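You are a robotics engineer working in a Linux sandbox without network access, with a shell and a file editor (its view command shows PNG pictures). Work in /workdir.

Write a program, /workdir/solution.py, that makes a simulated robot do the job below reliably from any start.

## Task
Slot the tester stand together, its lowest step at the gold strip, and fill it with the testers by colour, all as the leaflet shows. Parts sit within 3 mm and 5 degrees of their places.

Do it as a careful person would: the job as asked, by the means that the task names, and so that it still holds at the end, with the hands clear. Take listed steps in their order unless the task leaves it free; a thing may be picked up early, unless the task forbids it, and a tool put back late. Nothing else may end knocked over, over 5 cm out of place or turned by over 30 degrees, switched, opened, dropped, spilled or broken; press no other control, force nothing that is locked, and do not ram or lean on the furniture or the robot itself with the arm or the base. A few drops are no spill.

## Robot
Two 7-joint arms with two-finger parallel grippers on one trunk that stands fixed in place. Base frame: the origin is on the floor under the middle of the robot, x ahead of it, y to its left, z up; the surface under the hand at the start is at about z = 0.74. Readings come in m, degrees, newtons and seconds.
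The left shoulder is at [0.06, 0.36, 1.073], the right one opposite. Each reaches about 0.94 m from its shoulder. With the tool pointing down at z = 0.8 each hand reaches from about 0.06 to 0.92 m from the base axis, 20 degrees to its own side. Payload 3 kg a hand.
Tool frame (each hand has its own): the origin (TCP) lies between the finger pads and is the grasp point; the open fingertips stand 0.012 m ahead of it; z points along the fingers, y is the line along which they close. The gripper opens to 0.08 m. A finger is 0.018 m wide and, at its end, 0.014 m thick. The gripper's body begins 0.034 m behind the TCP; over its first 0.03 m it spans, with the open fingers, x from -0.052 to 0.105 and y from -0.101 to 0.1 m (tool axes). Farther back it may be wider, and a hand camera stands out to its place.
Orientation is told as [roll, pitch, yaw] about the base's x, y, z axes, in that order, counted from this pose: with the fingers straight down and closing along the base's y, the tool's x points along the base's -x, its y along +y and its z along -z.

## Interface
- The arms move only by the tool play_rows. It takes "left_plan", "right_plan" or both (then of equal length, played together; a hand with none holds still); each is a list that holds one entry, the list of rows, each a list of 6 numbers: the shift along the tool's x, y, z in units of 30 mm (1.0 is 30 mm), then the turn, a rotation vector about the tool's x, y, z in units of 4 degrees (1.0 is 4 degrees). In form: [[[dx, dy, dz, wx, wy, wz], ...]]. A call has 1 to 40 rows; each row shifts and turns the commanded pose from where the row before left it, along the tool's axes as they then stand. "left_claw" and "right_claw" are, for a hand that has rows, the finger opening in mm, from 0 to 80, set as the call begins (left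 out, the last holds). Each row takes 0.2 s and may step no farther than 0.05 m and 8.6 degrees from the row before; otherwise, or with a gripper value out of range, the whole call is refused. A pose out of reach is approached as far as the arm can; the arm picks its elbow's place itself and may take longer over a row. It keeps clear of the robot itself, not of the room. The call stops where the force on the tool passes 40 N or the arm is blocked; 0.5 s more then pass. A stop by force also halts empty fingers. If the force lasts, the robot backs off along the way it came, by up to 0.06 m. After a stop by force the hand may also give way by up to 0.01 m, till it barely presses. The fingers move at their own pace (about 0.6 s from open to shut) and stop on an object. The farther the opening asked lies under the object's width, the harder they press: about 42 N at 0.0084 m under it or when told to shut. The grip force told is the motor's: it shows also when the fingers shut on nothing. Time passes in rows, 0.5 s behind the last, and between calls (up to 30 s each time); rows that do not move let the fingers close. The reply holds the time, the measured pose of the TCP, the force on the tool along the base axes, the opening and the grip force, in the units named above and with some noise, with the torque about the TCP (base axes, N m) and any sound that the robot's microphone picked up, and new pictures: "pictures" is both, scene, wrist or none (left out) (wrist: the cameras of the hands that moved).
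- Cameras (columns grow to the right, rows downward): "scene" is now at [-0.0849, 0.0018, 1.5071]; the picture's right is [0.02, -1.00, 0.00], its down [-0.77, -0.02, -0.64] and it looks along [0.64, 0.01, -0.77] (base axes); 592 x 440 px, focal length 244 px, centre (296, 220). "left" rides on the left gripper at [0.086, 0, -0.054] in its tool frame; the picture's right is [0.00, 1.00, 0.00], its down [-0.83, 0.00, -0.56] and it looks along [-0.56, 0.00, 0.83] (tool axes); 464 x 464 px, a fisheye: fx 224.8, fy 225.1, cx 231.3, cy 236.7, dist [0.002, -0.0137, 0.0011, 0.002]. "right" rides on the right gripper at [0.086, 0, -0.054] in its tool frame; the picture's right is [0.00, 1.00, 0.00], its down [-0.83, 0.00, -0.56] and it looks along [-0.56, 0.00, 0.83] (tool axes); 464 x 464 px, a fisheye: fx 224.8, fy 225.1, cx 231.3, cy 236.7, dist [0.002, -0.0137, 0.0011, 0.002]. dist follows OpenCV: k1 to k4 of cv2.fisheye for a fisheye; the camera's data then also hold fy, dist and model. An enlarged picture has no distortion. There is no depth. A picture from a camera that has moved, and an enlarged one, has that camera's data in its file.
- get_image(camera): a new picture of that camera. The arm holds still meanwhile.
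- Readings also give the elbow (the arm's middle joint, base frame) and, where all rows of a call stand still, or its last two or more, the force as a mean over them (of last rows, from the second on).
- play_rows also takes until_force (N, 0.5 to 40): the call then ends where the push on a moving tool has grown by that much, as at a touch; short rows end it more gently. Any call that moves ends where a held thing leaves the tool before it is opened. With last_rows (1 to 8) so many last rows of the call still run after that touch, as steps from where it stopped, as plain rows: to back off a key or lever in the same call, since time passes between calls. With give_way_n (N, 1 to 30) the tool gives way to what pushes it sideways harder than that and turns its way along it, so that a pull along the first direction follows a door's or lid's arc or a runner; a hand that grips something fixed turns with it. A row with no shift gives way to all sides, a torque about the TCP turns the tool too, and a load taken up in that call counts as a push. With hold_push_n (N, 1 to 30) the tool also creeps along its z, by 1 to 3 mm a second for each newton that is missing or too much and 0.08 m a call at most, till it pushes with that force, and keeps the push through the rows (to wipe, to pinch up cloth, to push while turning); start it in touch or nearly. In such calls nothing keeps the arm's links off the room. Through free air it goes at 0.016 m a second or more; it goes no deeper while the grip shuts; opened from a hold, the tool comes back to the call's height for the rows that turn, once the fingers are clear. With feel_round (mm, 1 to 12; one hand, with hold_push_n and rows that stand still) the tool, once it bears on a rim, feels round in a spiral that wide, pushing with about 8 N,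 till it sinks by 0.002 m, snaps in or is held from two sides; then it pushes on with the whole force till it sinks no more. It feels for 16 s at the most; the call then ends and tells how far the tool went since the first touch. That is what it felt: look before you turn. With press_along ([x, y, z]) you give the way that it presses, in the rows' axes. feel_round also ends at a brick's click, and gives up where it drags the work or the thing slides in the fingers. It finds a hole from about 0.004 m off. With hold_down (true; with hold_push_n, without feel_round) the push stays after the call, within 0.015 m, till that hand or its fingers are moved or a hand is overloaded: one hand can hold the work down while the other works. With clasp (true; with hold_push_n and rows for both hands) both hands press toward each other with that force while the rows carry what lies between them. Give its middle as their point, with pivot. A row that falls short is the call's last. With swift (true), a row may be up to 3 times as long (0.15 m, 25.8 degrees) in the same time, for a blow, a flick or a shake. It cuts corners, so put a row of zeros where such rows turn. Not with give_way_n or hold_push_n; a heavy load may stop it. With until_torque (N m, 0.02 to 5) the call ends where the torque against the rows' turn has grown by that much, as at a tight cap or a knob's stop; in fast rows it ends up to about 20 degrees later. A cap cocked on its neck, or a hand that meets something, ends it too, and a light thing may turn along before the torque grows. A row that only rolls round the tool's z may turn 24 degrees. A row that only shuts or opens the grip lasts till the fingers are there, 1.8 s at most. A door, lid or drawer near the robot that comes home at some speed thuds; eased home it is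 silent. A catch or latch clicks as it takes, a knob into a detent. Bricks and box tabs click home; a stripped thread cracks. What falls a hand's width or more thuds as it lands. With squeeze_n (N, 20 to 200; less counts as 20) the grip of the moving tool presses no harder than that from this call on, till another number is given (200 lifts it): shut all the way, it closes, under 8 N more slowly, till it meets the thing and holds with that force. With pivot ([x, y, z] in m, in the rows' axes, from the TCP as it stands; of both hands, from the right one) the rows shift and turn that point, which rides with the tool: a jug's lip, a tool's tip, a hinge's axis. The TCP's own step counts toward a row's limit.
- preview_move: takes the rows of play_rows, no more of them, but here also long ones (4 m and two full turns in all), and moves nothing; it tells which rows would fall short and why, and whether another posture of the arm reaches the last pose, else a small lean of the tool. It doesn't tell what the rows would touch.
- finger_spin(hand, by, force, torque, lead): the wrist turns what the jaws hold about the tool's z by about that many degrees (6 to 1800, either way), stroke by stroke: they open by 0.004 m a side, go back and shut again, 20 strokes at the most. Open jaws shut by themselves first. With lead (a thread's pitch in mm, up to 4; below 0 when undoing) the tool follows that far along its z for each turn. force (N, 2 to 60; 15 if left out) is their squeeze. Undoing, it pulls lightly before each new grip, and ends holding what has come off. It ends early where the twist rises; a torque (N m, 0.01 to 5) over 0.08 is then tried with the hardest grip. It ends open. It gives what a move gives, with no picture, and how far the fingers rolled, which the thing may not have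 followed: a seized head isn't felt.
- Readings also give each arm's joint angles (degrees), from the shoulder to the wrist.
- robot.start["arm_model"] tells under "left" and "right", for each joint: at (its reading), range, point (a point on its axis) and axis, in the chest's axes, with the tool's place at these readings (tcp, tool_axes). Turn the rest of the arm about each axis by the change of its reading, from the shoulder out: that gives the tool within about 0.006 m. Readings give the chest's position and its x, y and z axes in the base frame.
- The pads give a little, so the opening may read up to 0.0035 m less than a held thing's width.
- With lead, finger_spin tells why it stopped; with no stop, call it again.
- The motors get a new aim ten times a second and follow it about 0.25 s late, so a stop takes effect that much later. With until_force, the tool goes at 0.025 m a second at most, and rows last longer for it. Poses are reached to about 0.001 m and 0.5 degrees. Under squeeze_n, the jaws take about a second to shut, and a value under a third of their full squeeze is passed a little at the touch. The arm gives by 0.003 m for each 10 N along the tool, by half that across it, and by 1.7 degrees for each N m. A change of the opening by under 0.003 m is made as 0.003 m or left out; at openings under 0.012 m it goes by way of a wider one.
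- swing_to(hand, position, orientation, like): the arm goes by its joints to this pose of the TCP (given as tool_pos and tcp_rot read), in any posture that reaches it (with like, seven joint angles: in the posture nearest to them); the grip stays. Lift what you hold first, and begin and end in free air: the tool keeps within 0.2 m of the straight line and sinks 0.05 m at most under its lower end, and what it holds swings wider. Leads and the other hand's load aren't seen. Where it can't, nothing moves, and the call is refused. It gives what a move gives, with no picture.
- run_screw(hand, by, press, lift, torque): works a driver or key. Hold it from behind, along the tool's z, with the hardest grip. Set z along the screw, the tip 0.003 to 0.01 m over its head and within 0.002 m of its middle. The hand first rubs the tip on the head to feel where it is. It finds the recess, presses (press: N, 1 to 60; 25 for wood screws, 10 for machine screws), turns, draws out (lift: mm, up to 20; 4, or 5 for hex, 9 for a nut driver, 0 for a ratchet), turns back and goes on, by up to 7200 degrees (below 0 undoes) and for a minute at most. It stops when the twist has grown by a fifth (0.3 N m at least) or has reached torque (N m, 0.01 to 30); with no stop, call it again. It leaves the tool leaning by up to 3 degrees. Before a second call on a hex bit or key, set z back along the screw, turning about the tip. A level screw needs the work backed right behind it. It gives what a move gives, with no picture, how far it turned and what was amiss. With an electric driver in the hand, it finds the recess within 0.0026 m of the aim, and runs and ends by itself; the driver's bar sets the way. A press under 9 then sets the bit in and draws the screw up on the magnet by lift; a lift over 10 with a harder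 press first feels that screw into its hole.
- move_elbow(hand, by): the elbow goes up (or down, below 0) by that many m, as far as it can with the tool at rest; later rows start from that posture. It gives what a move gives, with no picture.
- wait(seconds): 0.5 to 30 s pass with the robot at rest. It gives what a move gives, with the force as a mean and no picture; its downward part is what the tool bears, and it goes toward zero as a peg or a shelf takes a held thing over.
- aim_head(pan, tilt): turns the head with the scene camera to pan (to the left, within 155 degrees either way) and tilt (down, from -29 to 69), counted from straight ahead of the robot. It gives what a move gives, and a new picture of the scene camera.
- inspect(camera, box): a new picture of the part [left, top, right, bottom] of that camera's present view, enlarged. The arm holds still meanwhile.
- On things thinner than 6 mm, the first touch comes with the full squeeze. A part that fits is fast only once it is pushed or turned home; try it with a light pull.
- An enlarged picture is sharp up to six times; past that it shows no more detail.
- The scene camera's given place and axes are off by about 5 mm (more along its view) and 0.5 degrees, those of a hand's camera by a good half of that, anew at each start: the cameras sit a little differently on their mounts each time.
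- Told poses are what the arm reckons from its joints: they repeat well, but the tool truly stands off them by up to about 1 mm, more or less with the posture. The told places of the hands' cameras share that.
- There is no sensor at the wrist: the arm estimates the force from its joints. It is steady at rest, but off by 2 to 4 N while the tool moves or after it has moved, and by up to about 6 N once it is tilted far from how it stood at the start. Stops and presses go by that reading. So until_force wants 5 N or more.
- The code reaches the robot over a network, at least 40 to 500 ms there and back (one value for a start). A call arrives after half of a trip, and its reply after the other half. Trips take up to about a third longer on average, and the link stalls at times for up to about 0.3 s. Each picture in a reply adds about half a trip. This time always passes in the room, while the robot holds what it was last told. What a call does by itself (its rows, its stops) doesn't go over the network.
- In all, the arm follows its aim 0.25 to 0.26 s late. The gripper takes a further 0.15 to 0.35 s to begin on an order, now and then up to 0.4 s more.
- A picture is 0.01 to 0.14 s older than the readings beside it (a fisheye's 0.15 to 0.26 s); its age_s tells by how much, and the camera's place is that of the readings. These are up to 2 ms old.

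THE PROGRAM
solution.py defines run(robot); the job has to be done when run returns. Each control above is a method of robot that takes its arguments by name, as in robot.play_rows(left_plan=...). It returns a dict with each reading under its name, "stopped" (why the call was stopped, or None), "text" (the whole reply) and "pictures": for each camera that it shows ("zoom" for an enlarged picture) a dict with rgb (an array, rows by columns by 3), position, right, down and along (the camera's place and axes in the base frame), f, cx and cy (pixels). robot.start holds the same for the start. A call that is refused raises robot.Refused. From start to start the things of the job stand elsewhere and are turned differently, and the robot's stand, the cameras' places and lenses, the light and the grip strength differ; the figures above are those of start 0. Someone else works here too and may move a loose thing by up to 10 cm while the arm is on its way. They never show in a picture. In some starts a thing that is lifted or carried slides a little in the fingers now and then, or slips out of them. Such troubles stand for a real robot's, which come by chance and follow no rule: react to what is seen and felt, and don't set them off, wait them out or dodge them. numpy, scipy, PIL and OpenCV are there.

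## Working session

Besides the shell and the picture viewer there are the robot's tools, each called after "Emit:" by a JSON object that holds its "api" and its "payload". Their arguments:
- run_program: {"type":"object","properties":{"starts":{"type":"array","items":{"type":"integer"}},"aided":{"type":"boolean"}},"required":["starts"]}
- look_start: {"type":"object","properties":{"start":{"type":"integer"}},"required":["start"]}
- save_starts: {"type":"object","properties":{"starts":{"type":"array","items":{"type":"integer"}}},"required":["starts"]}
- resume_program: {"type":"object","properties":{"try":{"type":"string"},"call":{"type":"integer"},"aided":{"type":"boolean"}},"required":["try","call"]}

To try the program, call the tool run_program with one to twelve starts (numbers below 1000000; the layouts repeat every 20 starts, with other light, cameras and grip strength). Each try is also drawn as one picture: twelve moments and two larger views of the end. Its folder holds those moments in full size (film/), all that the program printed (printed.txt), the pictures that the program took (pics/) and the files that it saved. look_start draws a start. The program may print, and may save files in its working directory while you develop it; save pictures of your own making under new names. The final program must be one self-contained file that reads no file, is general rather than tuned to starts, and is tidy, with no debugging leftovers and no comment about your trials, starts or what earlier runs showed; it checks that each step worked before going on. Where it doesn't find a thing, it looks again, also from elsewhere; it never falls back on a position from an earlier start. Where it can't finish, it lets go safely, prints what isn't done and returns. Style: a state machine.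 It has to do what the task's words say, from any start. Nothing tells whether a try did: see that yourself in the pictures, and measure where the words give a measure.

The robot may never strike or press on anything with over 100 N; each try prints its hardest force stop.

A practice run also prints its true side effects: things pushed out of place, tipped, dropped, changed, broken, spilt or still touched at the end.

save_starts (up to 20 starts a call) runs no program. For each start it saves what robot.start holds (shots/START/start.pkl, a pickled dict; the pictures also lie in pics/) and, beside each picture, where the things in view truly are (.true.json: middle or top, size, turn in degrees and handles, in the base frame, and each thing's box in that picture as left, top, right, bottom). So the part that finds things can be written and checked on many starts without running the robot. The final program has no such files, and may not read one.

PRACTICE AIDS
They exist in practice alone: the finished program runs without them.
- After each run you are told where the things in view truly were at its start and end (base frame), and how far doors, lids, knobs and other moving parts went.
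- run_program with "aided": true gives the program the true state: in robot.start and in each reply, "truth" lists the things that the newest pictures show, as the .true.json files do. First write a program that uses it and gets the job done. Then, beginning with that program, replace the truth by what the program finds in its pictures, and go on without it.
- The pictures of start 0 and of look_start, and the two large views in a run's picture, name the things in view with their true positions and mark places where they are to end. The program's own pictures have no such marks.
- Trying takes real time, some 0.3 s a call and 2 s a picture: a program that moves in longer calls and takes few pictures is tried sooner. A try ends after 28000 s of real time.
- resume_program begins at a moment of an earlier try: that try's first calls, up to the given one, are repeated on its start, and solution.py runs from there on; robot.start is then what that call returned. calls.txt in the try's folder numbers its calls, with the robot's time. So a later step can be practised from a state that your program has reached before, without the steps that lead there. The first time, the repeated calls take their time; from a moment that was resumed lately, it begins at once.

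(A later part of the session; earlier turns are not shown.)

```bash
cd /workdir; cat src/00_head.py src/10_shapes.py src/25_finding.py
```

```text
"""Slot the tester stand together and fill it with the testers, as its leaflet shows.

The job runs as a state machine (class Job). Things are found by their colours and then measured by
fitting their edges in the pictures; each one is measured again in the fingers and in its seat.
Lengths are in millimetres and angles in degrees; a pose is a 4 x 4 matrix in the base frame.
"""
from dataclasses import dataclass
from functools import cache, cached_property

import cv2
import numpy as np
from scipy.optimize import least_squares
from scipy.spatial import cKDTree
from scipy.spatial.transform import Rotation

TABLE_Z = 740.0


# ---------------------------------------------------------------------------------------------------
# Poses
# ---------------------------------------------------------------------------------------------------

def frame(position=(0, 0, 0), axes=None):
    pose = np.eye(4)
    pose[:3, 3] = position
    if axes is not None:
        pose[:3, :3] = axes
    return pose


def shift(x=0.0, y=0.0, z=0.0):
    return frame((x, y, z))


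def turn(x=0.0, y=0.0, z=0.0):
    """A turn by a rotation vector."""
    return frame(axes=Rotation.from_rotvec([x, y, z], degrees=True).as_matrix())


def nudge(change):
    """The pose for six numbers: a shift and a rotation vector."""
    return shift(*change[:3]) @ turn(*change[3:6])


def change_of(pose):
    """The six numbers of a pose; the reverse of nudge."""
    return np.r_[pose[:3, 3], Rotation.from_matrix(pose[:3, :3]).as_rotvec(degrees=True)]


def inverse(pose):
    return frame(-pose[:3, :3].T @ pose[:3, 3], pose[:3, :3].T)


def apply(pose, points):
    return np.asarray(points, float) @ pose[:3, :3].T + pose[:3, 3]


def yaw_of(pose):
    """How far a pose is turned about the vertical, judged by its y axis."""
    return np.degrees(np.arctan2(-pose[0, 1], pose[1, 1]))


def tilt_of(pose):
    return np.degrees(np.arccos(np.clip(pose[2, 2], -1, 1)))


def raised(pose, height):
    return shift(z=height) @ pose


def distance(a, b):
    return float(np.linalg.norm(a[:3, 3] - b[:3, 3]))


def angle_between(a, b):
    return float(np.linalg.norm(change_of(inverse(a) @ b)[3:]))


def unit(vectors):
    vectors = np.asarray(vectors, float)
    return vectors / np.maximum(np.linalg.norm(vectors, axis=-1, keepdims=True), 1e-9)


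def grid(*axes):
    return np.stack(np.meshgrid(*axes, indexing="ij"), -1).reshape(-1, len(axes))


def slab(x0, x1, y0, y1, z, step=22):
    return grid(*[np.linspace(a, b, int((b - a) / step) + 1) for a, b in ((x0, x1), (y0, y1))], [z])


def circle(radius, count=24, centre=(0, 0)):
    angles = np.arange(count) * 2 * np.pi / count
    return np.c_[np.cos(angles), np.sin(angles)] * radius + centre


def rectangle(x0, x1, y0, y1):
    return np.array([(x0, y0), (x1, y0), (x1, y1), (x0, y1)], float)


# ---------------------------------------------------------------------------------------------------
# Shapes: edges for the cameras, solids for hiding and for keeping clear
# ---------------------------------------------------------------------------------------------------

@dataclass
class Solid:
    """A box, its upright edges rounded by radius (a cylinder where it has no width of its own)."""
    pose: np.ndarray
    half: np.ndarray
    radius: float = 0.0

    def moved(self, pose):
        return Solid(pose @ self.pose, self.half, self.radius)

    @property
    def extent(self):
        return self.half + (self.radius, self.radius, 0)

    def distance(self, points):
        excess = np.abs((points - self.pose[:3, 3]) @ self.pose[:3, :3]) - self.half
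        x, y, z = excess[..., 0], excess[..., 1], excess[..., 2]
        side = np.hypot(np.maximum(x, 0), np.maximum(y, 0)) + np.minimum(np.maximum(x, y), 0) - self.radius
        return np.hypot(np.maximum(side, 0), np.maximum(z, 0)) + np.minimum(np.maximum(side, z), 0)

    def hides(self, eye, points, grow=0.0):
        """Which of the points lie behind this solid as seen from eye."""
        start = (eye - self.pose[:3, 3]) @ self.pose[:3, :3]
        ray = (points - eye) @ self.pose[:3, :3]
        ray = np.where(np.abs(ray) < 1e-9, 1e-9, ray)
        near, far = (-self.extent - grow - start) / ray, (self.extent + grow - start) / ray
        enter, leave = np.minimum(near, far).max(-1), np.maximum(near, far).min(-1)
        return (enter < leave) & (enter < 1) & (leave > 0)

    def skin(self, step):
        """Points all over the surface."""
        points = grid(*[np.linspace(-e, e, int(np.ceil(2 * e / step)) + 1) for e in self.extent])
        points = points[(np.abs(points) > self.extent - 1e-6).any(1)]
        if self.radius:
            points[:, :2] *= np.minimum(1, self.radius / np.maximum(np.hypot(*points[:, :2].T), 1e-6))[:, None]
        return apply(self.pose, points)


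def box(x0, x1, y0, y1, z0, z1):
    low, high = np.array([x0, y0, z0], float), np.array([x1, y1, z1], float)
    return Solid(frame((low + high) / 2), np.abs(high - low) / 2)


def cylinder(radius, z0, z1):
    return Solid(shift(z=(z0 + z1) / 2), np.array([0, 0, abs(z1 - z0) / 2]), radius)


def moved(solids, pose):
    return [solid.moved(pose) for solid in solids]


def clearance(points, solids):
    """The least distance from each set of points (last axis but one) to the solids."""
    least = np.full(points.shape[:-2], 200.0)
    low, high = points.reshape(-1, 3).min(0), points.reshape(-1, 3).max(0)
    for solid in solids:
        reach = np.abs(solid.pose[:3, :3]) @ solid.extent + 60
        if (solid.pose[:3, 3] > low - reach).all() and (solid.pose[:3, 3] < high + reach).all():
            least = np.minimum(least, solid.distance(points).min(-1))
    return least


class Shape:
    """A flat-faced part. Each edge sample is a point, a tangent and the normals of its two faces."""

    def __init__(self, solids=()):
        self.solids = list(solids)
        self.samples = np.zeros((0, 4, 3))

    def line(self, a, b, face, other_face, step=4.0, least=1):
        a, b = np.array(a, float), np.array(b, float)
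        count = max(least, int(np.linalg.norm(b - a) / step))
        shares = (np.arange(count) + 1) / (count + 1) if least > 1 else (np.arange(count) + 0.5) / count
        rows = [(a + share * (b - a), unit(b - a), face, other_face) for share in shares]
        self.samples = np.concatenate([self.samples, np.array(rows, float)])

    def prism(self, outline, low, high, upright=False):
        """An anticlockwise outline in x, y drawn out along z, or (upright) one in x, z drawn out along y."""
        order = [0, 2, 1] if upright else [0, 1, 2]
        outline = np.array(outline, float)
        sides = np.roll(outline, -1, 0) - outline
        normals = np.c_[unit(sides[:, ::-1] * (1, -1)), np.zeros(len(sides))][:, order]
        axis = np.eye(3)[2][order]
        for i, (corner, side) in enumerate(zip(outline, sides)):
            ends = [np.r_[corner, level][order] for level in (low, high)]
            self.line(*ends, normals[i - 1], normals[i], step=3.0, least=4)
            if np.hypot(*side) > 4:
                for end, face in zip(ends, (-axis, axis)):
                    self.line(end, end + np.r_[side, 0][order], normals[i], face)
        return self

    def rim(self, outline, z, up=1):
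        """The outline of an opening or an inlay in a level face."""
        for a, b in zip(outline, np.roll(outline, -1, 0)):
            self.line((*a, z), (*b, z), (0, 0, up), (0, 0, up), step=3.0)
        return self

    def add(self, other, pose):
        samples = other.samples @ pose[:3, :3].T
        samples[:, 0] += pose[:3, 3]
        self.samples = np.concatenate([self.samples, samples])
        self.solids += moved(other.solids, pose)
        return self

    def edges(self, eye):
        """Points and tangents of the edges that show from eye."""
        points, tangents = self.samples[:, 0], self.samples[:, 1]
        facing = np.einsum("nk,nfk->nf", unit(eye - points), self.samples[:, 2:])
        grazing = (facing.min(1) > 0) & (facing.min(1) < 0.06)
        seen = (facing.max(1) > 0.01) & ~grazing
        for solid in self.solids:
            seen &= ~solid.hides(eye, points + 0.3 * self.samples[:, 2:].sum(1), grow=-0.1)
        return points[seen], tangents[seen]

    @cached_property
    def skin(self):
        return np.concatenate([solid.skin(10) for solid in self.solids])


class Turned(Shape):
    """A round part, by its outline of (radius, z) from the foot up; its colour changes at the heights in bands."""

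    def __init__(self, outline, bands, solids):
        super().__init__(solids)
        self.outline, self.bands = np.array(outline, float), bands
        self.radius, self.height = self.outline.max(0)

    def edges(self, eye):
        corners, sides = self.outline[:-1], np.diff(self.outline, axis=0)
        bearing, span = np.arctan2(eye[1], eye[0]), np.hypot(*eye[:2])
        slant = sides[:, 1] * corners[:, 0] + sides[:, 0] * (eye[2] - corners[:, 1])
        limbs = np.arccos(np.clip(slant / np.maximum(sides[:, 1] * span, 1e-6), -1, 1))  # how far round each side shows
        samples = [(0, 0, 0, 0, 0, 0)]  # radius, z and angle, and the tangent outward, upward and round
        for index, (corner, side, limb) in enumerate(zip(corners, sides, limbs)):
            count = int(np.hypot(*side) / 2.5 + 0.3) * (0.2 < limb < np.pi - 0.2)
            samples += [(*(corner + side * (k + 0.5) / count), way * limb, *unit(side), 0) for k in range(count) for way in (-1, 1)]
            first, last = sorted((limbs[index - 1], limb))
            first = 0.0 if corner[1] in self.bands else first
            count = int((last - first) * corner[0] / 1.5 + 0.5)
            samples += [(*corner, way * (first + (last - first) * (k + 0.5) / count), 0, 0, 1) for k in range(count) for way in (-1, 1)]
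        radius, z, angle, outward, upward, around = np.array(samples[1:]).T
        cos, sin = np.cos(bearing + angle), np.sin(bearing + angle)
        points = np.c_[radius * cos, radius * sin, z]
        tangents = np.c_[outward * cos - around * sin, outward * sin + around * cos, upward]
        rays = points[:, None] + unit(eye - points)[:, None] * np.arange(1, 90, 1.5)[:, None]
        inside = np.interp(rays[..., 2], self.outline[:, 1], self.outline[:, 0]) - np.hypot(rays[..., 0], rays[..., 1])
        seen = inside.max(1) < 0.2
        return points[seen], tangents[seen]


CHAMFER = 1.5
CHEEK_X = 108.3  # how far each cheek stands from the stand's middle
STEPS = ((-73, 20), (-15, 52), (43, 84))  # middle and height of the cheek's steps


def tab(middle, width, foot, height):
    """The outline of a chamfered tab, from right to left."""
    right, left, top, ease = middle + width / 2, middle - width / 2, foot + height, CHAMFER
    return [(right, foot), (right, top - ease), (right - ease, top), (left + ease, top), (left, top - ease), (left, foot)]


def notch(middle, width, mouth, depth):
    """The outline of a notch with a chamfered mouth, from right to left; it opens upward if depth > 0."""
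    right, left, ease = middle + width / 2, middle - width / 2, np.sign(depth) * CHAMFER
    return [(right + CHAMFER, mouth), (right, mouth - ease), (right, mouth - depth),
            (left, mouth - depth), (left, mouth - ease), (left - CHAMFER, mouth)]


def make_cheek():
    """x runs from the low front to the post at the back; z = 0 is the shoulder above the tenon."""
    outline = [(-102, 0), (-80, 0), (-80, -12.5), (-78.5, -14), (78.5, -14), (80, -12.5), (80, 0), (102, 0), (102, 135)]
    outline += notch(87, 7, 135, 22) + [(72, 135)]
    solids = [box(-80, 80, -4.5, 4.5, -14, 0), box(72, 102, -4.5, 4.5, 0, 135)]
    for middle, height in STEPS[::-1]:
        outline += [(middle + 29, height)] + (notch(5, 7, height, 20) if height == 52 else [])
        outline += tab(middle, 20, height, 12) + [(middle - 29, height)]
        solids += [box(middle - 29, middle + 29, -4.5, 4.5, 0, height),
                   box(middle - 10, middle + 10, -4.5, 4.5, height, height + 11)]
    return Shape(solids).prism(outline, -4.5, 4.5, upright=True)


def make_board(height, notch_depth):
    """The brace or the sign, standing on its notched edge."""
    outline = [(-125, 0)] + notch(-CHEEK_X, 10, 0, -notch_depth)[::-1] + notch(CHEEK_X, 10, 0, -notch_depth)[::-1]
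    outline += [(125, 0), (125, height), (-125, height)]
    return Shape([box(-125, 125, -3, 3, 0, height)]).prism(outline, -3, 3, upright=True)


def make_shelf(pockets, radius):
    shape = Shape([box(-125, 125, -27, 27, 0, 12)]).prism(rectangle(-125, 125, -27, 27), 0, 12)
    for x in (-CHEEK_X, CHEEK_X):
        hole = rectangle(x - 5, x + 5, -10.5, 10.5)
        shape.rim(hole, 12).rim(hole, 0, up=-1)
    for x in pockets:
        shape.rim(circle(radius, 32, (x, 0)), 12)
    return shape


def make_plinth():
    """z = 0 is the top; the gold strip runs along the front, at -y."""
    shape = Shape([box(-135, 135, -112, 112, -26, 0)]).prism(rectangle(-135, 135, -112, 112), -26, 0)
    for x in (-CHEEK_X, CHEEK_X):
        shape.rim(rectangle(x - 5, x + 5, -75.5, 85.5), 0)
    shape.rim(rectangle(-90, 90, -110, -100), 0)
    x, y, z = shape.samples[:, 0].T
    shape.samples = shape.samples[(y > -111) | (abs(x) > 94) | (z < -1)]  # the strip outshines the edge beside it
    return shape


BOTTLE_POCKETS, POT_POCKETS = (-75, -25, 25, 75), (-64.1, 0, 64.1)
PLINTH, CHEEK, BRACE, SIGN = make_plinth(), make_cheek(), make_board(40, 20), make_board(110, 14)
BOTTLE_SHELF, POT_SHELF = make_shelf(BOTTLE_POCKETS, 14.85), make_shelf(POT_POCKETS, 21)
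BOTTLE = [(0, 0), (13.1, 0), (13.8, 0.7), (13.8, 51.5), (9.5, 57), (9.5, 58)]
SPRAY = Turned(BOTTLE + [(9.5, 69.2), (9.6, 87), (8.6, 88), (0, 88)], (58, 69.2), [cylinder(14, 0, 55), cylinder(9.5, 55, 88)])
DROPPER = Turned(BOTTLE + [(9.5, 70), (5.1, 70), (5.1, 77), (5.8, 84), (5.2, 88.3), (2.5, 89.2), (0, 89.2)], (58, 70),
                 [cylinder(14, 0, 55), cylinder(9.5, 55, 70), cylinder(6, 70, 89)])
POT = Turned([(0, 0), (18.7, 0), (20.2, 1.5), (20.2, 40), (19.2, 41), (0, 41)], (), [cylinder(20, 0, 41)])
RACK = Shape([box(-135, 135, -95, 95, -20, 0)]).prism(rectangle(-135, 135, -95, 95), -20, 0)
RACK_SLOTS = ((CHEEK, shift(y=75)), (CHEEK, shift(y=25)), (BRACE, shift(0, -25, -14)), (SIGN, shift(0, -75, -14)))

LEAFLET_FACE = turn(y=30)
LEAFLET = Shape([box(0, 195, -212, 212, 0, 4), box(35, 195, -212, 212, 0, 45)])
LEAFLET.add(Shape([box(0, 4, -212, 212, 0, 304)]).prism(rectangle(0, 4, -212, 212), 0, 304), LEAFLET_FACE)

# ---------------------------------------------------------------------------------------------------
# Finding things, by colour first
# ---------------------------------------------------------------------------------------------------

CELL = 4.0


@dataclass
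class Looks:
    """How a thing shows on the table: patches of (materials, weight, points) that count for or against it."""
    shape: Shape
    rest: np.ndarray  # the shape's pose over its spot on the table
    yaws: range
    patches: list
    least_quality: float = 0.0  # of the edges' fit

    def __post_init__(self):
        self.patches = [(names.split(), weight, np.array(points, float)) for names, weight, points in self.patches]

    def matches(self, view, area, count):
        """The spots within the area, a convex outline, where the patches suit a picture best."""
        rim = int(max(np.hypot(*points[:, :2].T).max() for _, _, points in self.patches) / CELL) + 2
        xs, ys = (np.arange(low - rim * CELL, high + rim * CELL, CELL) for low, high in zip(area.min(0), area.max(0)))
        rows, columns = len(xs) - 2 * rim, len(ys) - 2 * rim
        scores = np.zeros((len(self.yaws), rows, columns), np.float32)
        for materials, weight, points in self.patches:
            for z in np.unique(points[:, 2]):
                pixels = view.pixels(grid(xs, ys, [TABLE_Z + z])).reshape(len(xs), len(ys), 2)
                layer = sample(view.share(materials), pixels) * np.float32(weight / len(points))
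                for score, yaw in zip(scores, self.yaws):
                    for i, j in (apply(turn(z=yaw), points[points[:, 2] == z])[:, :2] / CELL).round().astype(int) + rim:
                        score += layer[i:i + rows, j:j + columns]
        inside = cv2.fillConvexPoly(np.zeros_like(scores[0]), ((area - area.min(0))[:, ::-1] / CELL).astype(np.int32), 1)
        best, best_yaw = scores.max(0) * inside, scores.argmax(0)
        for _ in range(count):
            i, j = np.unravel_index(best.argmax(), best.shape)
            if best[i, j] > 0.2:
                yield shift(xs[i + rim], ys[j + rim], TABLE_Z) @ turn(z=self.yaws[best_yaw[i, j]])
            cv2.circle(best, (int(j), int(i)), int(30 / CELL), -1, -1)

    def score(self, views, spot, blockers):
        """How well the patches suit all the pictures, leaving out what is hidden."""
        total = 0.0
        for materials, weight, points in self.patches:
            points = apply(spot, points)
            shares = np.concatenate([sample(view.share(materials), view.pixels(points)[None])[0][view.shows(points, blockers)]
                                     for view in views])
            total += weight * shares.sum() / max(len(shares), 0.5 * len(points))
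        return total

    def find(self, views, blockers, area):
        """All likely places, the best first, as (merit, pose); none of them overlaps a blocker."""
        count = 10 if isinstance(self.shape, Turned) else 3
        spots, found = [spot for view in views for spot in self.matches(view, area, count)], []
        scored = sorted(((self.score(views, spot, blockers), spot) for spot in spots), key=lambda item: -item[0])
        for score, spot in scored:
            skin = apply(spot @ self.rest, self.shape.skin)
            known = any(distance(spot @ self.rest, pose) < 20 for _, pose in found)
            if score > 0.25 and not known and np.mean(clearance(skin[:, None], blockers) < -1) < 0.15:
                fit = fit_pose(self.shape, views, spot @ self.rest, (5, 5, 0, 0, 0, 2.5 * (len(self.yaws) > 1)), blockers,
                               pivot=inverse(self.rest))
                if fit.quality > self.least_quality:
                    found.append((score * fit.quality * min(1, 0.4 + fit.shown), fit.pose))
        return sorted(found, key=lambda item: -item[0])


def border(x, y, z):
    points = slab(-x, x, -y, y, z)
    return points[(np.abs(points[:, :2]) > (x - 1, y - 1)).any(1)]


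def rings(radius, heights, count=6):
    return [(*point, z) for z in heights for point in circle(radius, count)]


def shelf_looks(shape):
    rails = np.r_[slab(-120, 120, -22, -22, 12, 16), slab(-120, 120, 22, 22, 12, 16), slab(-100, 100, 0, 0, 12)]
    return Looks(shape, np.eye(4), range(-90, 90, 4), [("wood yellow", 1, rails), ("wood yellow", -0.7, border(134, 36, 12))])


def tester_looks(shape, materials):
    if shape is POT:
        inside, around = rings(13, (20, 40)) + rings(5, (40,)), rings(34, (20, 40), 10)
    else:
        inside, around = rings(7, (8, 48)) + rings(2, (76, 83)), rings(27, (8, 48, 83), 8)
    return Looks(shape, np.eye(4), range(1), [(materials, 1.2, inside), (materials, -1, around)], 0.44)


def lying_looks(shape, materials):
    """A tester on its side, its top toward +x. A label may hide the colour of its lower half."""
    radius, half = shape.radius, shape.height / 2
    if shape is POT:
        top, body = grid([10, 14, 18], [-10, 0, 10], [radius]), grid([-16, -8], [-10, 0, 10], [radius])
    else:
        top, body = grid([31, 35, 39], [-2, 2], [radius]), grid([-39, 3], [-7, 0, 7], [radius])
    around = np.r_[grid([-half, 0, half], [-radius - 14, radius + 14], [radius]), grid([-half - 14, half + 14], [0], [radius])]
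    patches = [(materials, 0.6, top), (materials + " white" * (shape is POT), 0.6, body), (materials, -1, around)]
    return Looks(shape, shift(-half, 0, radius) @ turn(y=90), range(0, 360, 8), patches, 0.48)


def board_looks(shape, materials):
    """A board that has fallen on the table or on the rack: on its lower edge, or flat on either face."""
    rim = shape.samples[np.abs(shape.samples[:, 3, 1]) > 0.9][::7]
    outline, outward = rim[:, 0] * (1, 0, 1), rim[:, 2]
    top = outline[outward[:, 2] > 0.9]
    upright = [(1.2, top), (-0.35, top + (0, 10, 0)), (-0.35, top - (0, 10, 0))]
    flat = [(1, outline - 6 * outward), (-0.8, outline + 8 * outward)]
    for level in (0, 20):
        for roll, patches, step in ((0, upright, 2), (90, flat, 4), (-90, flat, 4)):
            rest = shift(z=level - apply(turn(x=roll), shape.skin)[:, 2].min()) @ turn(x=roll)
            yield Looks(shape, rest, range(0, 360, step),
                        [(materials, weight, apply(rest, points).round(1)) for weight, points in patches])


def loaded_rack():
    shape = Shape().add(RACK, np.eye(4))
    for part, slot in RACK_SLOTS:
        shape.add(part, slot)
    return shape


PLINTH_LOOKS = Looks(PLINTH, shift(z=26), range(-180, 180, 5), [
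    ("walnut brown", 0.7, slab(-125, 125, -85, 102, 26, 30)), ("walnut brown", -0.6, border(150, 127, 26)),
    ("yellow wood orange", 0.4, slab(-80, 80, -105, -105, 26))])
RACK_LOOKS = Looks(loaded_rack(), shift(z=20), range(-180, 180, 5), [
    ("sign black", 0.6, grid(range(-115, 116, 23), [-75], [35, 60, 108])),
    ("rack wood walnut", 0.5, slab(-125, 125, -50, 85, 20, 30)), ("table shade", -0.5, border(127, 87, 20)),
    ("sign black", -0.6, grid([-140, 140], [-75], [35, 60, 108]))])
LEAFLET_LOOKS = Looks(LEAFLET, np.eye(4), range(-30, 31, 5), [
    ("white grey", 0.6, apply(LEAFLET_FACE, np.r_[grid([0], range(-200, 201, 25), [8]), grid([0], [-205, 205], [30, 60, 90])])),
    ("white grey", -0.6, slab(-14, -14, -200, 200, 0)), ("table shade", 0.2, grid([-10, 10, 30], [-235, 235], [0])),
    ("table shade", -1, apply(LEAFLET_FACE, grid([0], range(-200, 201, 40), [30, 90]))),
    ("walnut brown wood rack sign", 0.5, apply(LEAFLET_FACE, grid([0], range(-180, -39, 20), [45, 60, 75])))])


def shelf_kind(views, pose):
    """The shelf whose pockets suit the pictures best."""
    def quality(pockets, radius):
        rims = Shape()
        for x in pockets:
            rims.rim(circle(radius, 32, (x, 0)), 12)
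        return fit_pose(rims, views, pose, (1, 1, 0, 0, 0, 0), jumps=0).quality

    return POT_SHELF if quality(POT_POCKETS, 21) > quality(BOTTLE_POCKETS, 14.85) else BOTTLE_SHELF


def table_outline(view):
    """The convex outline of the table's top; seen at two levels, so that its side faces are left out."""
    xs, ys = np.arange(100, 1100, CELL), np.arange(-850, 850, CELL)
    levels = [grid(xs, ys, [z]).reshape(len(xs), len(ys), 3) for z in (TABLE_Z, TABLE_Z - 30)]
    outlines = []
    for points in levels:
        blue = sample(view.share(["table", "shade"]), view.pixels(points)) > 0.6
        wide = cv2.morphologyEx(blue.astype(np.uint8), cv2.MORPH_OPEN, np.ones((9, 9), np.uint8))
        outlines.append(cv2.convexHull(points[wide > 0][:, :2].astype(np.float32)))
    return overlap(*outlines)


def overlap(outline, other):
    """The outline of what two convex outlines have in common."""
    corners = cv2.intersectConvexConvex(np.float32(outline), np.float32(other))[1]
    return np.float32(outline) if corners is None else corners[:, 0]
```

```bash
cd /workdir; cat src/50_world.py
```

```text
# ---------------------------------------------------------------------------------------------------
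# The things of the job, and where they are
# ---------------------------------------------------------------------------------------------------

# The leaflet's steps from the top one down, each from left to right as seen from the gold strip.
LEAFLET_ROWS = (
    ("spray", SPRAY, BOTTLE_POCKETS, ("pink", "purple", "teal", "black")),
    ("dropper", DROPPER, BOTTLE_POCKETS, ("brown", "red", "orange", "blue")),
    ("pot", POT, POT_POCKETS, ("white", "yellow", "green")),
)
TESTER_MATERIALS = {"black": "black sign", "brown": "brown walnut"}
POCKET_FLOOR = 4
SEATED_WITHIN = 5.5  # the most that any point of a seated thing may seem to stand too high
UPRIGHT_WITHIN = 7   # and the most that it may seem to lean
MOST_FAILURES = 12   # for one thing


@dataclass
class Grip:
    tool: np.ndarray  # the tool's pose in the thing's frame
    width: float      # the gap between the fingers when they hold it
    opening: float    # the gap while they go round it
    cost: float = 0.0
    lying: bool = False  # whether it is for a tester on its side

    @property
    def release(self):
        return self.width + (6 if self.lying else 8)

    def squared(self, local):
        """A thing's pose in the fingers, set midway between the pads and square to them."""
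        return nudge(change_of(local @ self.tool) * (1, 0, 1, 0, 1, 0)) @ inverse(self.tool)


@dataclass(eq=False)
class Thing:
    name: str
    shape: Shape
    looks: Looks = None
    grips: list = ()
    turns: tuple = (0,)       # turns about its upright axis that leave it the same
    seat: np.ndarray = None   # its place on the plinth
    depth: float = 0.0        # how far it slides down into that place
    bite: float = 0.0         # the last stretch of that, over which it can no longer catch
    supports: tuple = ()      # the things that take it there
    entry: tuple = ()         # poses, counted from the seat, by which it goes in
    parent: object = None     # the plinth, the rack or the arm that bears it; None on the table
    local: np.ndarray = None  # its pose on the parent; None while it is not found
    fallen: Looks = None      # how a tester shows on its side
    grip: Grip = None         # how the fingers hold it
    grasped: np.ndarray = None  # its pose in the fingers when they shut, or after it last slid in them
    lost_at: np.ndarray = None  # its last pose before it went missing
    failures: int = 0         # steps with it that went wrong
    bad_tries: tuple = ()     # the arm, grip and turn of each of those
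    catches: int = 0          # times that it caught on its way in

    @property
    def pose(self):
        return self.local if self.parent is None else self.parent.pose @ self.local

    @property
    def is_round(self):
        return isinstance(self.shape, Turned)

    @property
    def is_lying(self):
        return self.is_round and tilt_of(self.pose) > 45

    def set(self, pose, parent=None):
        self.parent, self.local = parent, pose if parent is None else inverse(parent.pose) @ pose

    def hold(self, arm, grip, pose):
        self.parent, self.grip = arm, grip
        self.local = self.grasped = grip.squared(inverse(arm.pose) @ pose)

    def forget(self):
        self.lost_at = self.pose
        self.parent = self.local = None

    def height_over(self, pose, goal):
        """How far the thing at pose stands over the goal, at its worst point."""
        points = np.zeros((1, 3)) if self.is_round else self.shape.skin
        return float((apply(pose, points) - apply(goal, points))[:, 2].max())

    def is_seated_at(self, pose):
        """Whether a thing that was put in its seat stands right at the measured pose."""
        return self.height_over(pose, self.pose) < SEATED_WITHIN and tilt_of(pose) < UPRIGHT_WITHIN


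def corner_first(along, height, tilt):
    """A cheek tipped over the front corner of its tenon."""
    return shift(along - 80, 0, height - 14) @ turn(y=-tilt) @ shift(80, 0, 14)


def make_parts(plinth):
    """The stand's parts, in the order in which they go on."""
    cheek_grips = [Grip(tool_pose((along, 0, height), yaw, lean), 9, 26, cost) for along, height, yaw, lean, cost in
                   ((31, 64, 0, 20, 0), (24, 70, 0, 11, 0.5), (24, 76, 0, 20, 1.2), (24, 76, 0, 30, 1.4), (24, 76, 180, -24, 1.6))]
    # The corner dips into the slot and slides up to its end; then the rest of the tenon is sure to fit.
    entry = (corner_first(4, 20, 4), corner_first(4, 8, 4), corner_first(-1.2, 8, 4), corner_first(-1.2, 7, 0))
    cheeks = tuple(Thing(f"{side} cheek", CHEEK, None, cheek_grips, (0,), shift(x, 5) @ turn(z=90), 14, 10, (plinth,), entry)
                   for side, x in (("left", -CHEEK_X), ("right", CHEEK_X)))
    brace_grips = [Grip(tool_pose((-50, 0, 30), 0, lean), 6, 24, abs(lean) / 50) for lean in (0, 12, -10)]
    brace = Thing("cross brace", BRACE, None, brace_grips, (0, 180), shift(0, 10, 12), 40, 16, cheeks)
    sign_grips = [Grip(tool_pose((-55, 0, 89), 0, 20), 6, 24)]
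    sign = Thing("header sign", SIGN, None, sign_grips, (0, 180), shift(0, 92, 99), 36, 10, cheeks)
    shelves = []
    for name, (middle, height) in zip(("pot shelf", "middle shelf", "top shelf"), STEPS):
        shape, webs = (POT_SHELF, (-32, 32)) if name == "pot shelf" else (BOTTLE_SHELF, (0, -50, 50))
        grips = [Grip(tool_pose((x, 0, 17.2), 90), 26.5, 35, abs(x) / 100) for x in webs]
        shelves.append(Thing(name, shape, shelf_looks(shape), grips, (0, 180), shift(0, middle + 5, height), 12, 8, cheeks))
    return [*cheeks, brace, *shelves, sign]


def tester_grips(shape):
    """By the cap from above; on its side, aslant by the cap to stand it up, or by the body to lay it elsewhere."""
    (height, width), slants = ((31, 39.5), (36, 48)) if shape is POT else ((69.5, 18.5), (45, 55))
    grips = [Grip(tool_pose((x, 0, height), 0, lean), width, width + 13, cost)
             for x, lean, cost in ((0, 20, 0), (0, 28, 0.2), (0, 10, 0.25), (0, 0, 0.5), (-5, 45, 1.6), (0, -35, 1.6))]
    grips += [Grip(tool_pose((-3, 0, height + (3 if shape is POT else 1)), 0, lean), width, width + 13, 0, True) for lean in slants]
    body = 2 * shape.radius - 0.5
    from_side = [tool_pose((-3, 0, 0.35 * shape.height + 5), 0, 90) @ turn(z=roll) for roll in (0, 180)]
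    grips += [Grip(tool, body, body + 13, 0, True) for tool in from_side]
    if shape is POT:
        grips += [Grip(tool_pose((0, 0, 20.5), 0, 90) @ turn(z=roll), 40.5, 54, 0.3, True) for roll in (90, -90)]
    return grips


def make_testers(shelves):
    """The testers, in the order in which they go in."""
    testers = []
    for (kind, shape, pockets, colours), shelf in zip(LEAFLET_ROWS, shelves[::-1]):
        for x, colour in zip(pockets, colours):
            materials = TESTER_MATERIALS.get(colour, colour)
            testers.append(Thing(f"{colour} {kind}", shape, tester_looks(shape, materials), tester_grips(shape),
                                 tuple(range(0, 360, 15)), shelf.seat @ shift(x, 0, POCKET_FLOOR), 12 - POCKET_FLOOR, 0, (shelf,),
                                 fallen=lying_looks(shape, materials)))
    return testers


class World:
    """What is known of the table, kept up to date from the pictures."""

    def __init__(self):
        self.plinth = Thing("plinth", PLINTH, PLINTH_LOOKS)
        self.rack = Thing("rack", RACK, RACK_LOOKS)
        self.leaflet = Thing("leaflet", LEAFLET, LEAFLET_LOOKS)
        self.parts = make_parts(self.plinth)
        self.cheeks, self.brace, self.shelves, self.sign = self.parts[:2], self.parts[2], self.parts[3:6], self.parts[6]
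        self.racked = [*self.cheeks, self.brace, self.sign]
        self.testers = make_testers(self.shelves)
        self.things = [self.plinth, self.rack, self.leaflet] + self.parts + self.testers
        self.table = None  # the outline of the table's top

    def children(self, parent):
        return [thing for thing in self.things if thing.parent is parent and thing.local is not None]

    def missing(self):
        return [thing for thing in self.things if thing.local is None]

    def unseated(self):
        return [thing for thing in self.parts + self.testers if thing.parent is not self.plinth]

    def waiting(self):
        """What is still to be seated, in order; a tester that was given up doesn't hold up the others."""
        return [thing for thing in self.unseated() if not (thing.is_round and thing.failures >= MOST_FAILURES)]

    def sought(self):
        """The thing that has to be found before the work goes on, or None: the next one, or one that was dropped."""
        waiting = self.waiting()
        return next((thing for thing in waiting if thing.local is None and (thing is waiting[0] or thing.grip)), None)

    def held(self):
        return [thing for thing in self.things if isinstance(thing.parent, Arm)]

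    def note_losses(self):
        for thing in self.held():
            if thing.parent.is_empty:
                thing.forget()

    def frame_of(self, root):
        """The root with the flat parts that it bears."""
        return [root] + [child for child in self.children(root) if not child.is_round]

    def loose_testers(self):
        return [thing for thing in self.children(None) if thing.is_round]

    def solids(self, without=()):
        return [solid for thing in self.things if thing.local is not None and thing not in without
                for solid in moved(thing.shape.solids, thing.pose)]

    def on_table(self, points, margin):
        return all(cv2.pointPolygonTest(self.table, (float(x), float(y)), True) > margin for x, y, *_ in points)

    def area_round(self, pose, reach):
        return overlap(self.table, rectangle(-reach, reach, -reach, reach) + pose[:2, 3])

    def slot_of(self, board):
        return self.rack.pose @ RACK_SLOTS[self.racked.index(board)][1]

    def set_down(self, thing, pose):
        """Note that a thing rests at a pose, on the table or on the rack."""
        racked = thing in self.racked and clearance(apply(pose, thing.shape.skin), moved(RACK.solids, self.rack.pose)) < 3
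        thing.set(pose, self.rack if racked else None)

    def fit_group(self, members, root, views, prior, jumps=2):
        """Measure the pose of root by the edges of members, which are root itself or things that it bears."""
        shape = Shape()
        for member in members:
            shape.add(member.shape, inverse(root.pose) @ member.pose)
        return fit_pose(shape, views, root.pose, prior, self.solids(members), jumps=jumps)

    def measure(self, thing, views, within=5.0):
        """Measure a thing that stands on the table, with all that it bears."""
        if thing.is_round:
            return fit_pose(thing.shape, views, thing.pose, (within, within, 0, 0, 0, 0), self.solids([thing]))
        return self.fit_group(self.frame_of(thing), thing, views, (within, within, 0, 0, 0, 1 + within / 5), 2 + (within > 10))

    def align(self, view):
        """Set a far camera right against the stand, for one picture."""
        fit = self.fit_group(self.frame_of(self.plinth), self.plinth, [view], (3, 3, 3, 0.1, 0.1, 0.2))
        if fit.quality > 0.5:
            view.pose = self.plinth.pose @ inverse(fit.pose) @ view.pose
        return view

    def measure_seat(self, thing, seat, view):
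        """Where a thing's seat is, judged by the parts that take it."""
        members = thing.supports if thing.is_round else self.frame_of(self.plinth)
        fit = self.fit_group(members, self.plinth, [view], (1.2, 1.2, 1.2, 0, 0, 0.3), jumps=1)
        return (fit.pose if fit.quality > 0.4 else self.plinth.pose) @ seat

    def measure_hold(self, thing, views):
        """Measure how a thing sits in the fingers; tells whether the pictures show it there."""
        arm, blockers, best = thing.parent, self.solids([thing]), None
        if arm.is_empty:
            return False
        start, pivot = arm.pose @ thing.grasped, inverse(thing.grasped)
        for drop, slide, twist in ((0, 1.2, 0.5), (6, 5, 2), (18, 5, 2), (6, 10, 14)):
            fit = fit_pose(thing.shape, views, raised(start, -drop), (slide, 1, slide, 0.5, twist, 0.5), blockers, pivot)
            if best is None or fit.beats(best):
                best = fit
            if best.quality > 0.85:
                break
        thing.set(best.pose, arm)
        square = thing.grip.squared(thing.local)
        if best.quality > 0.5 and (distance(best.pose, start) > 3 or angle_between(best.pose, start) > 1.5):
            thing.grasped = square
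        if len(views) > 1:  # how it lies across the fingers is for the hand's own camera to tell
            across = (0, 0.8, 0, 0.2, 0, 0.2)
            thing.set(fit_pose(thing.shape, views[:1], arm.pose @ square, across, blockers, inverse(square), jumps=1).pose, arm)
        return best.quality > 0.3

    def measure_seated(self, thing, views):
        """Measure a thing that should be in its seat, but may be perched on it or lean out of it."""
        blockers, half = self.solids([thing]), thing.depth / 2
        fit = fit_pose(thing.shape, views, thing.pose, (1.5, 1.5, 3, 1, 1, 1), blockers)
        others = []
        if fit.quality < 0.85:
            others += [fit_pose(thing.shape, views, raised(thing.pose, half), (3, 3, half, 2, 3, 1), blockers, jumps=3)]
        if fit.quality < 0.6 and thing.is_round:
            others += [fit_pose(thing.shape, views, raised(thing.pose, half) @ turn(*lean), (2, 2, 2, 5, 5, 0), blockers, jumps=3)
                       for lean in circle(20, 8)]
        other = max(others, key=lambda other: other.quality, default=fit)
        return other if other.beats(fit) else fit

    def note_perched(self, things, view):
        """Count seated things as loose again where they show lifted out of their seats; tells whether any does."""
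        for thing in things:
            fit = self.measure_seated(thing, [view])
            if fit.quality > 0.55 and not thing.is_seated_at(fit.pose):
                thing.set(fit.pose)
        return any(thing.parent is not self.plinth for thing in things)

    def find(self, thing, views, near=None, upright=False):
        """Look for a thing on the table, or on its part near a pose; tells whether it was found."""
        if thing in self.racked:
            return thing.local is not None
        area = self.table if near is None else self.area_round(near, 150)
        blockers = self.solids([thing] + self.children(thing))
        found = thing.looks.find(views, blockers, area)
        if thing.fallen and not upright and (not found or found[0][0] < 0.6):
            found += [(0.85 * merit, pose) for merit, pose in thing.fallen.find(views, blockers, area)]
        if thing in self.shelves:
            found = [(merit, pose) for merit, pose in found if shelf_kind(views, pose) is thing.shape]
        merit, pose = max(found, key=lambda item: item[0], default=(0, None))
        if merit < 0.3:
            return False
        thing.set(pose)
        if thing is self.rack:
            for part, (_, slot) in zip(self.racked, RACK_SLOTS):
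                if part.local is None:
                    part.parent, part.local = thing, slot
        return True

    def find_board(self, board, views, near):
        """Look for a board that left the fingers: in its slot or its seat, or fallen near a pose; tells whether it was found."""
        blockers, area = self.solids([board]), self.area_round(near, 250)
        perches = [shift(along, 0, abs(along) / 2) @ turn(y=-along / 4) for along in (0, -15, 15)]
        starts = [self.slot_of(board) @ perch for perch in perches] + [self.plinth.pose @ board.seat]
        for looks in board_looks(board.shape, "sign black" if board is self.sign else "wood"):
            starts += [pose for _, pose in looks.find(views, blockers, area)[:1]]
        fits = [fit_pose(board.shape, views, start, (8, 2, 4, 3, 3, 1), blockers, jumps=3) for start in starts]
        fit = max(fits, key=lambda fit: fit.quality * min(fit.count, 300))
        if fit.quality > 0.45:
            self.set_down(board, fit.pose)
        return fit.quality > 0.45

    def track(self, thing, view, least_shown=0.0):
        """Follow a thing that stands on the table in a new picture; tells whether the picture shows it."""
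        fit = self.measure(thing, [view])
        if fit.count < 25 or fit.shown < least_shown:
            return False
        if thing.is_lying:
            return self.find(thing, [view], near=thing.pose)
        if fit.quality < 0.6 and not thing.is_round:
            wide = self.measure(thing, [view], within=16)
            fit = wide if wide.beats(fit) else fit
        by_colour = thing.is_round and thing.pose[2, 3] < TABLE_Z + 20  # testers on the table differ by that alone
        if fit.quality > 0.5 and (not by_colour or thing.looks.score([view], fit.pose, self.solids([thing])) > 0.3):
            thing.set(fit.pose)
            return True
        if thing in (self.plinth, self.rack):
            return self.find_loaded(thing, [view], fit)
        return self.find(thing, [view], near=thing.pose, upright=fit.quality > 0.5)

    def find_loaded(self, thing, views, here):
        """Look all round its last place for the plinth or the rack, with what it bears; here is its fit at that place."""
        former, fits = thing.pose, []
        by_colour = thing.looks.find(views, self.solids([thing] + self.children(thing)), self.table)
        for start in [shift(*offset) @ former for offset in np.r_[circle(40, 6), circle(80, 12)]] + [pose for _, pose in by_colour]:
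            thing.set(start)
            fits.append(self.measure(thing, views, within=20))
        fit = max(fits, key=lambda fit: fit.quality ** 3 * fit.count)
        fit = fit if fit.quality > 0.55 and fit.beats(here) else here
        thing.set(fit.pose if fit.quality > 0.4 else former)
        return fit.quality > 0.4

    def track_around(self, point, view, target):
        """Follow the target and what stands near the point; tells whether the picture shows the target."""
        shown = self.track(target, view)
        for thing in self.children(None):
            if thing not in (target, self.leaflet) and np.linalg.norm(thing.pose[:2, 3] - point[:2]) < 200:
                self.track(thing, view, least_shown=0.7 if thing.is_round else 0.3)
        return shown
```

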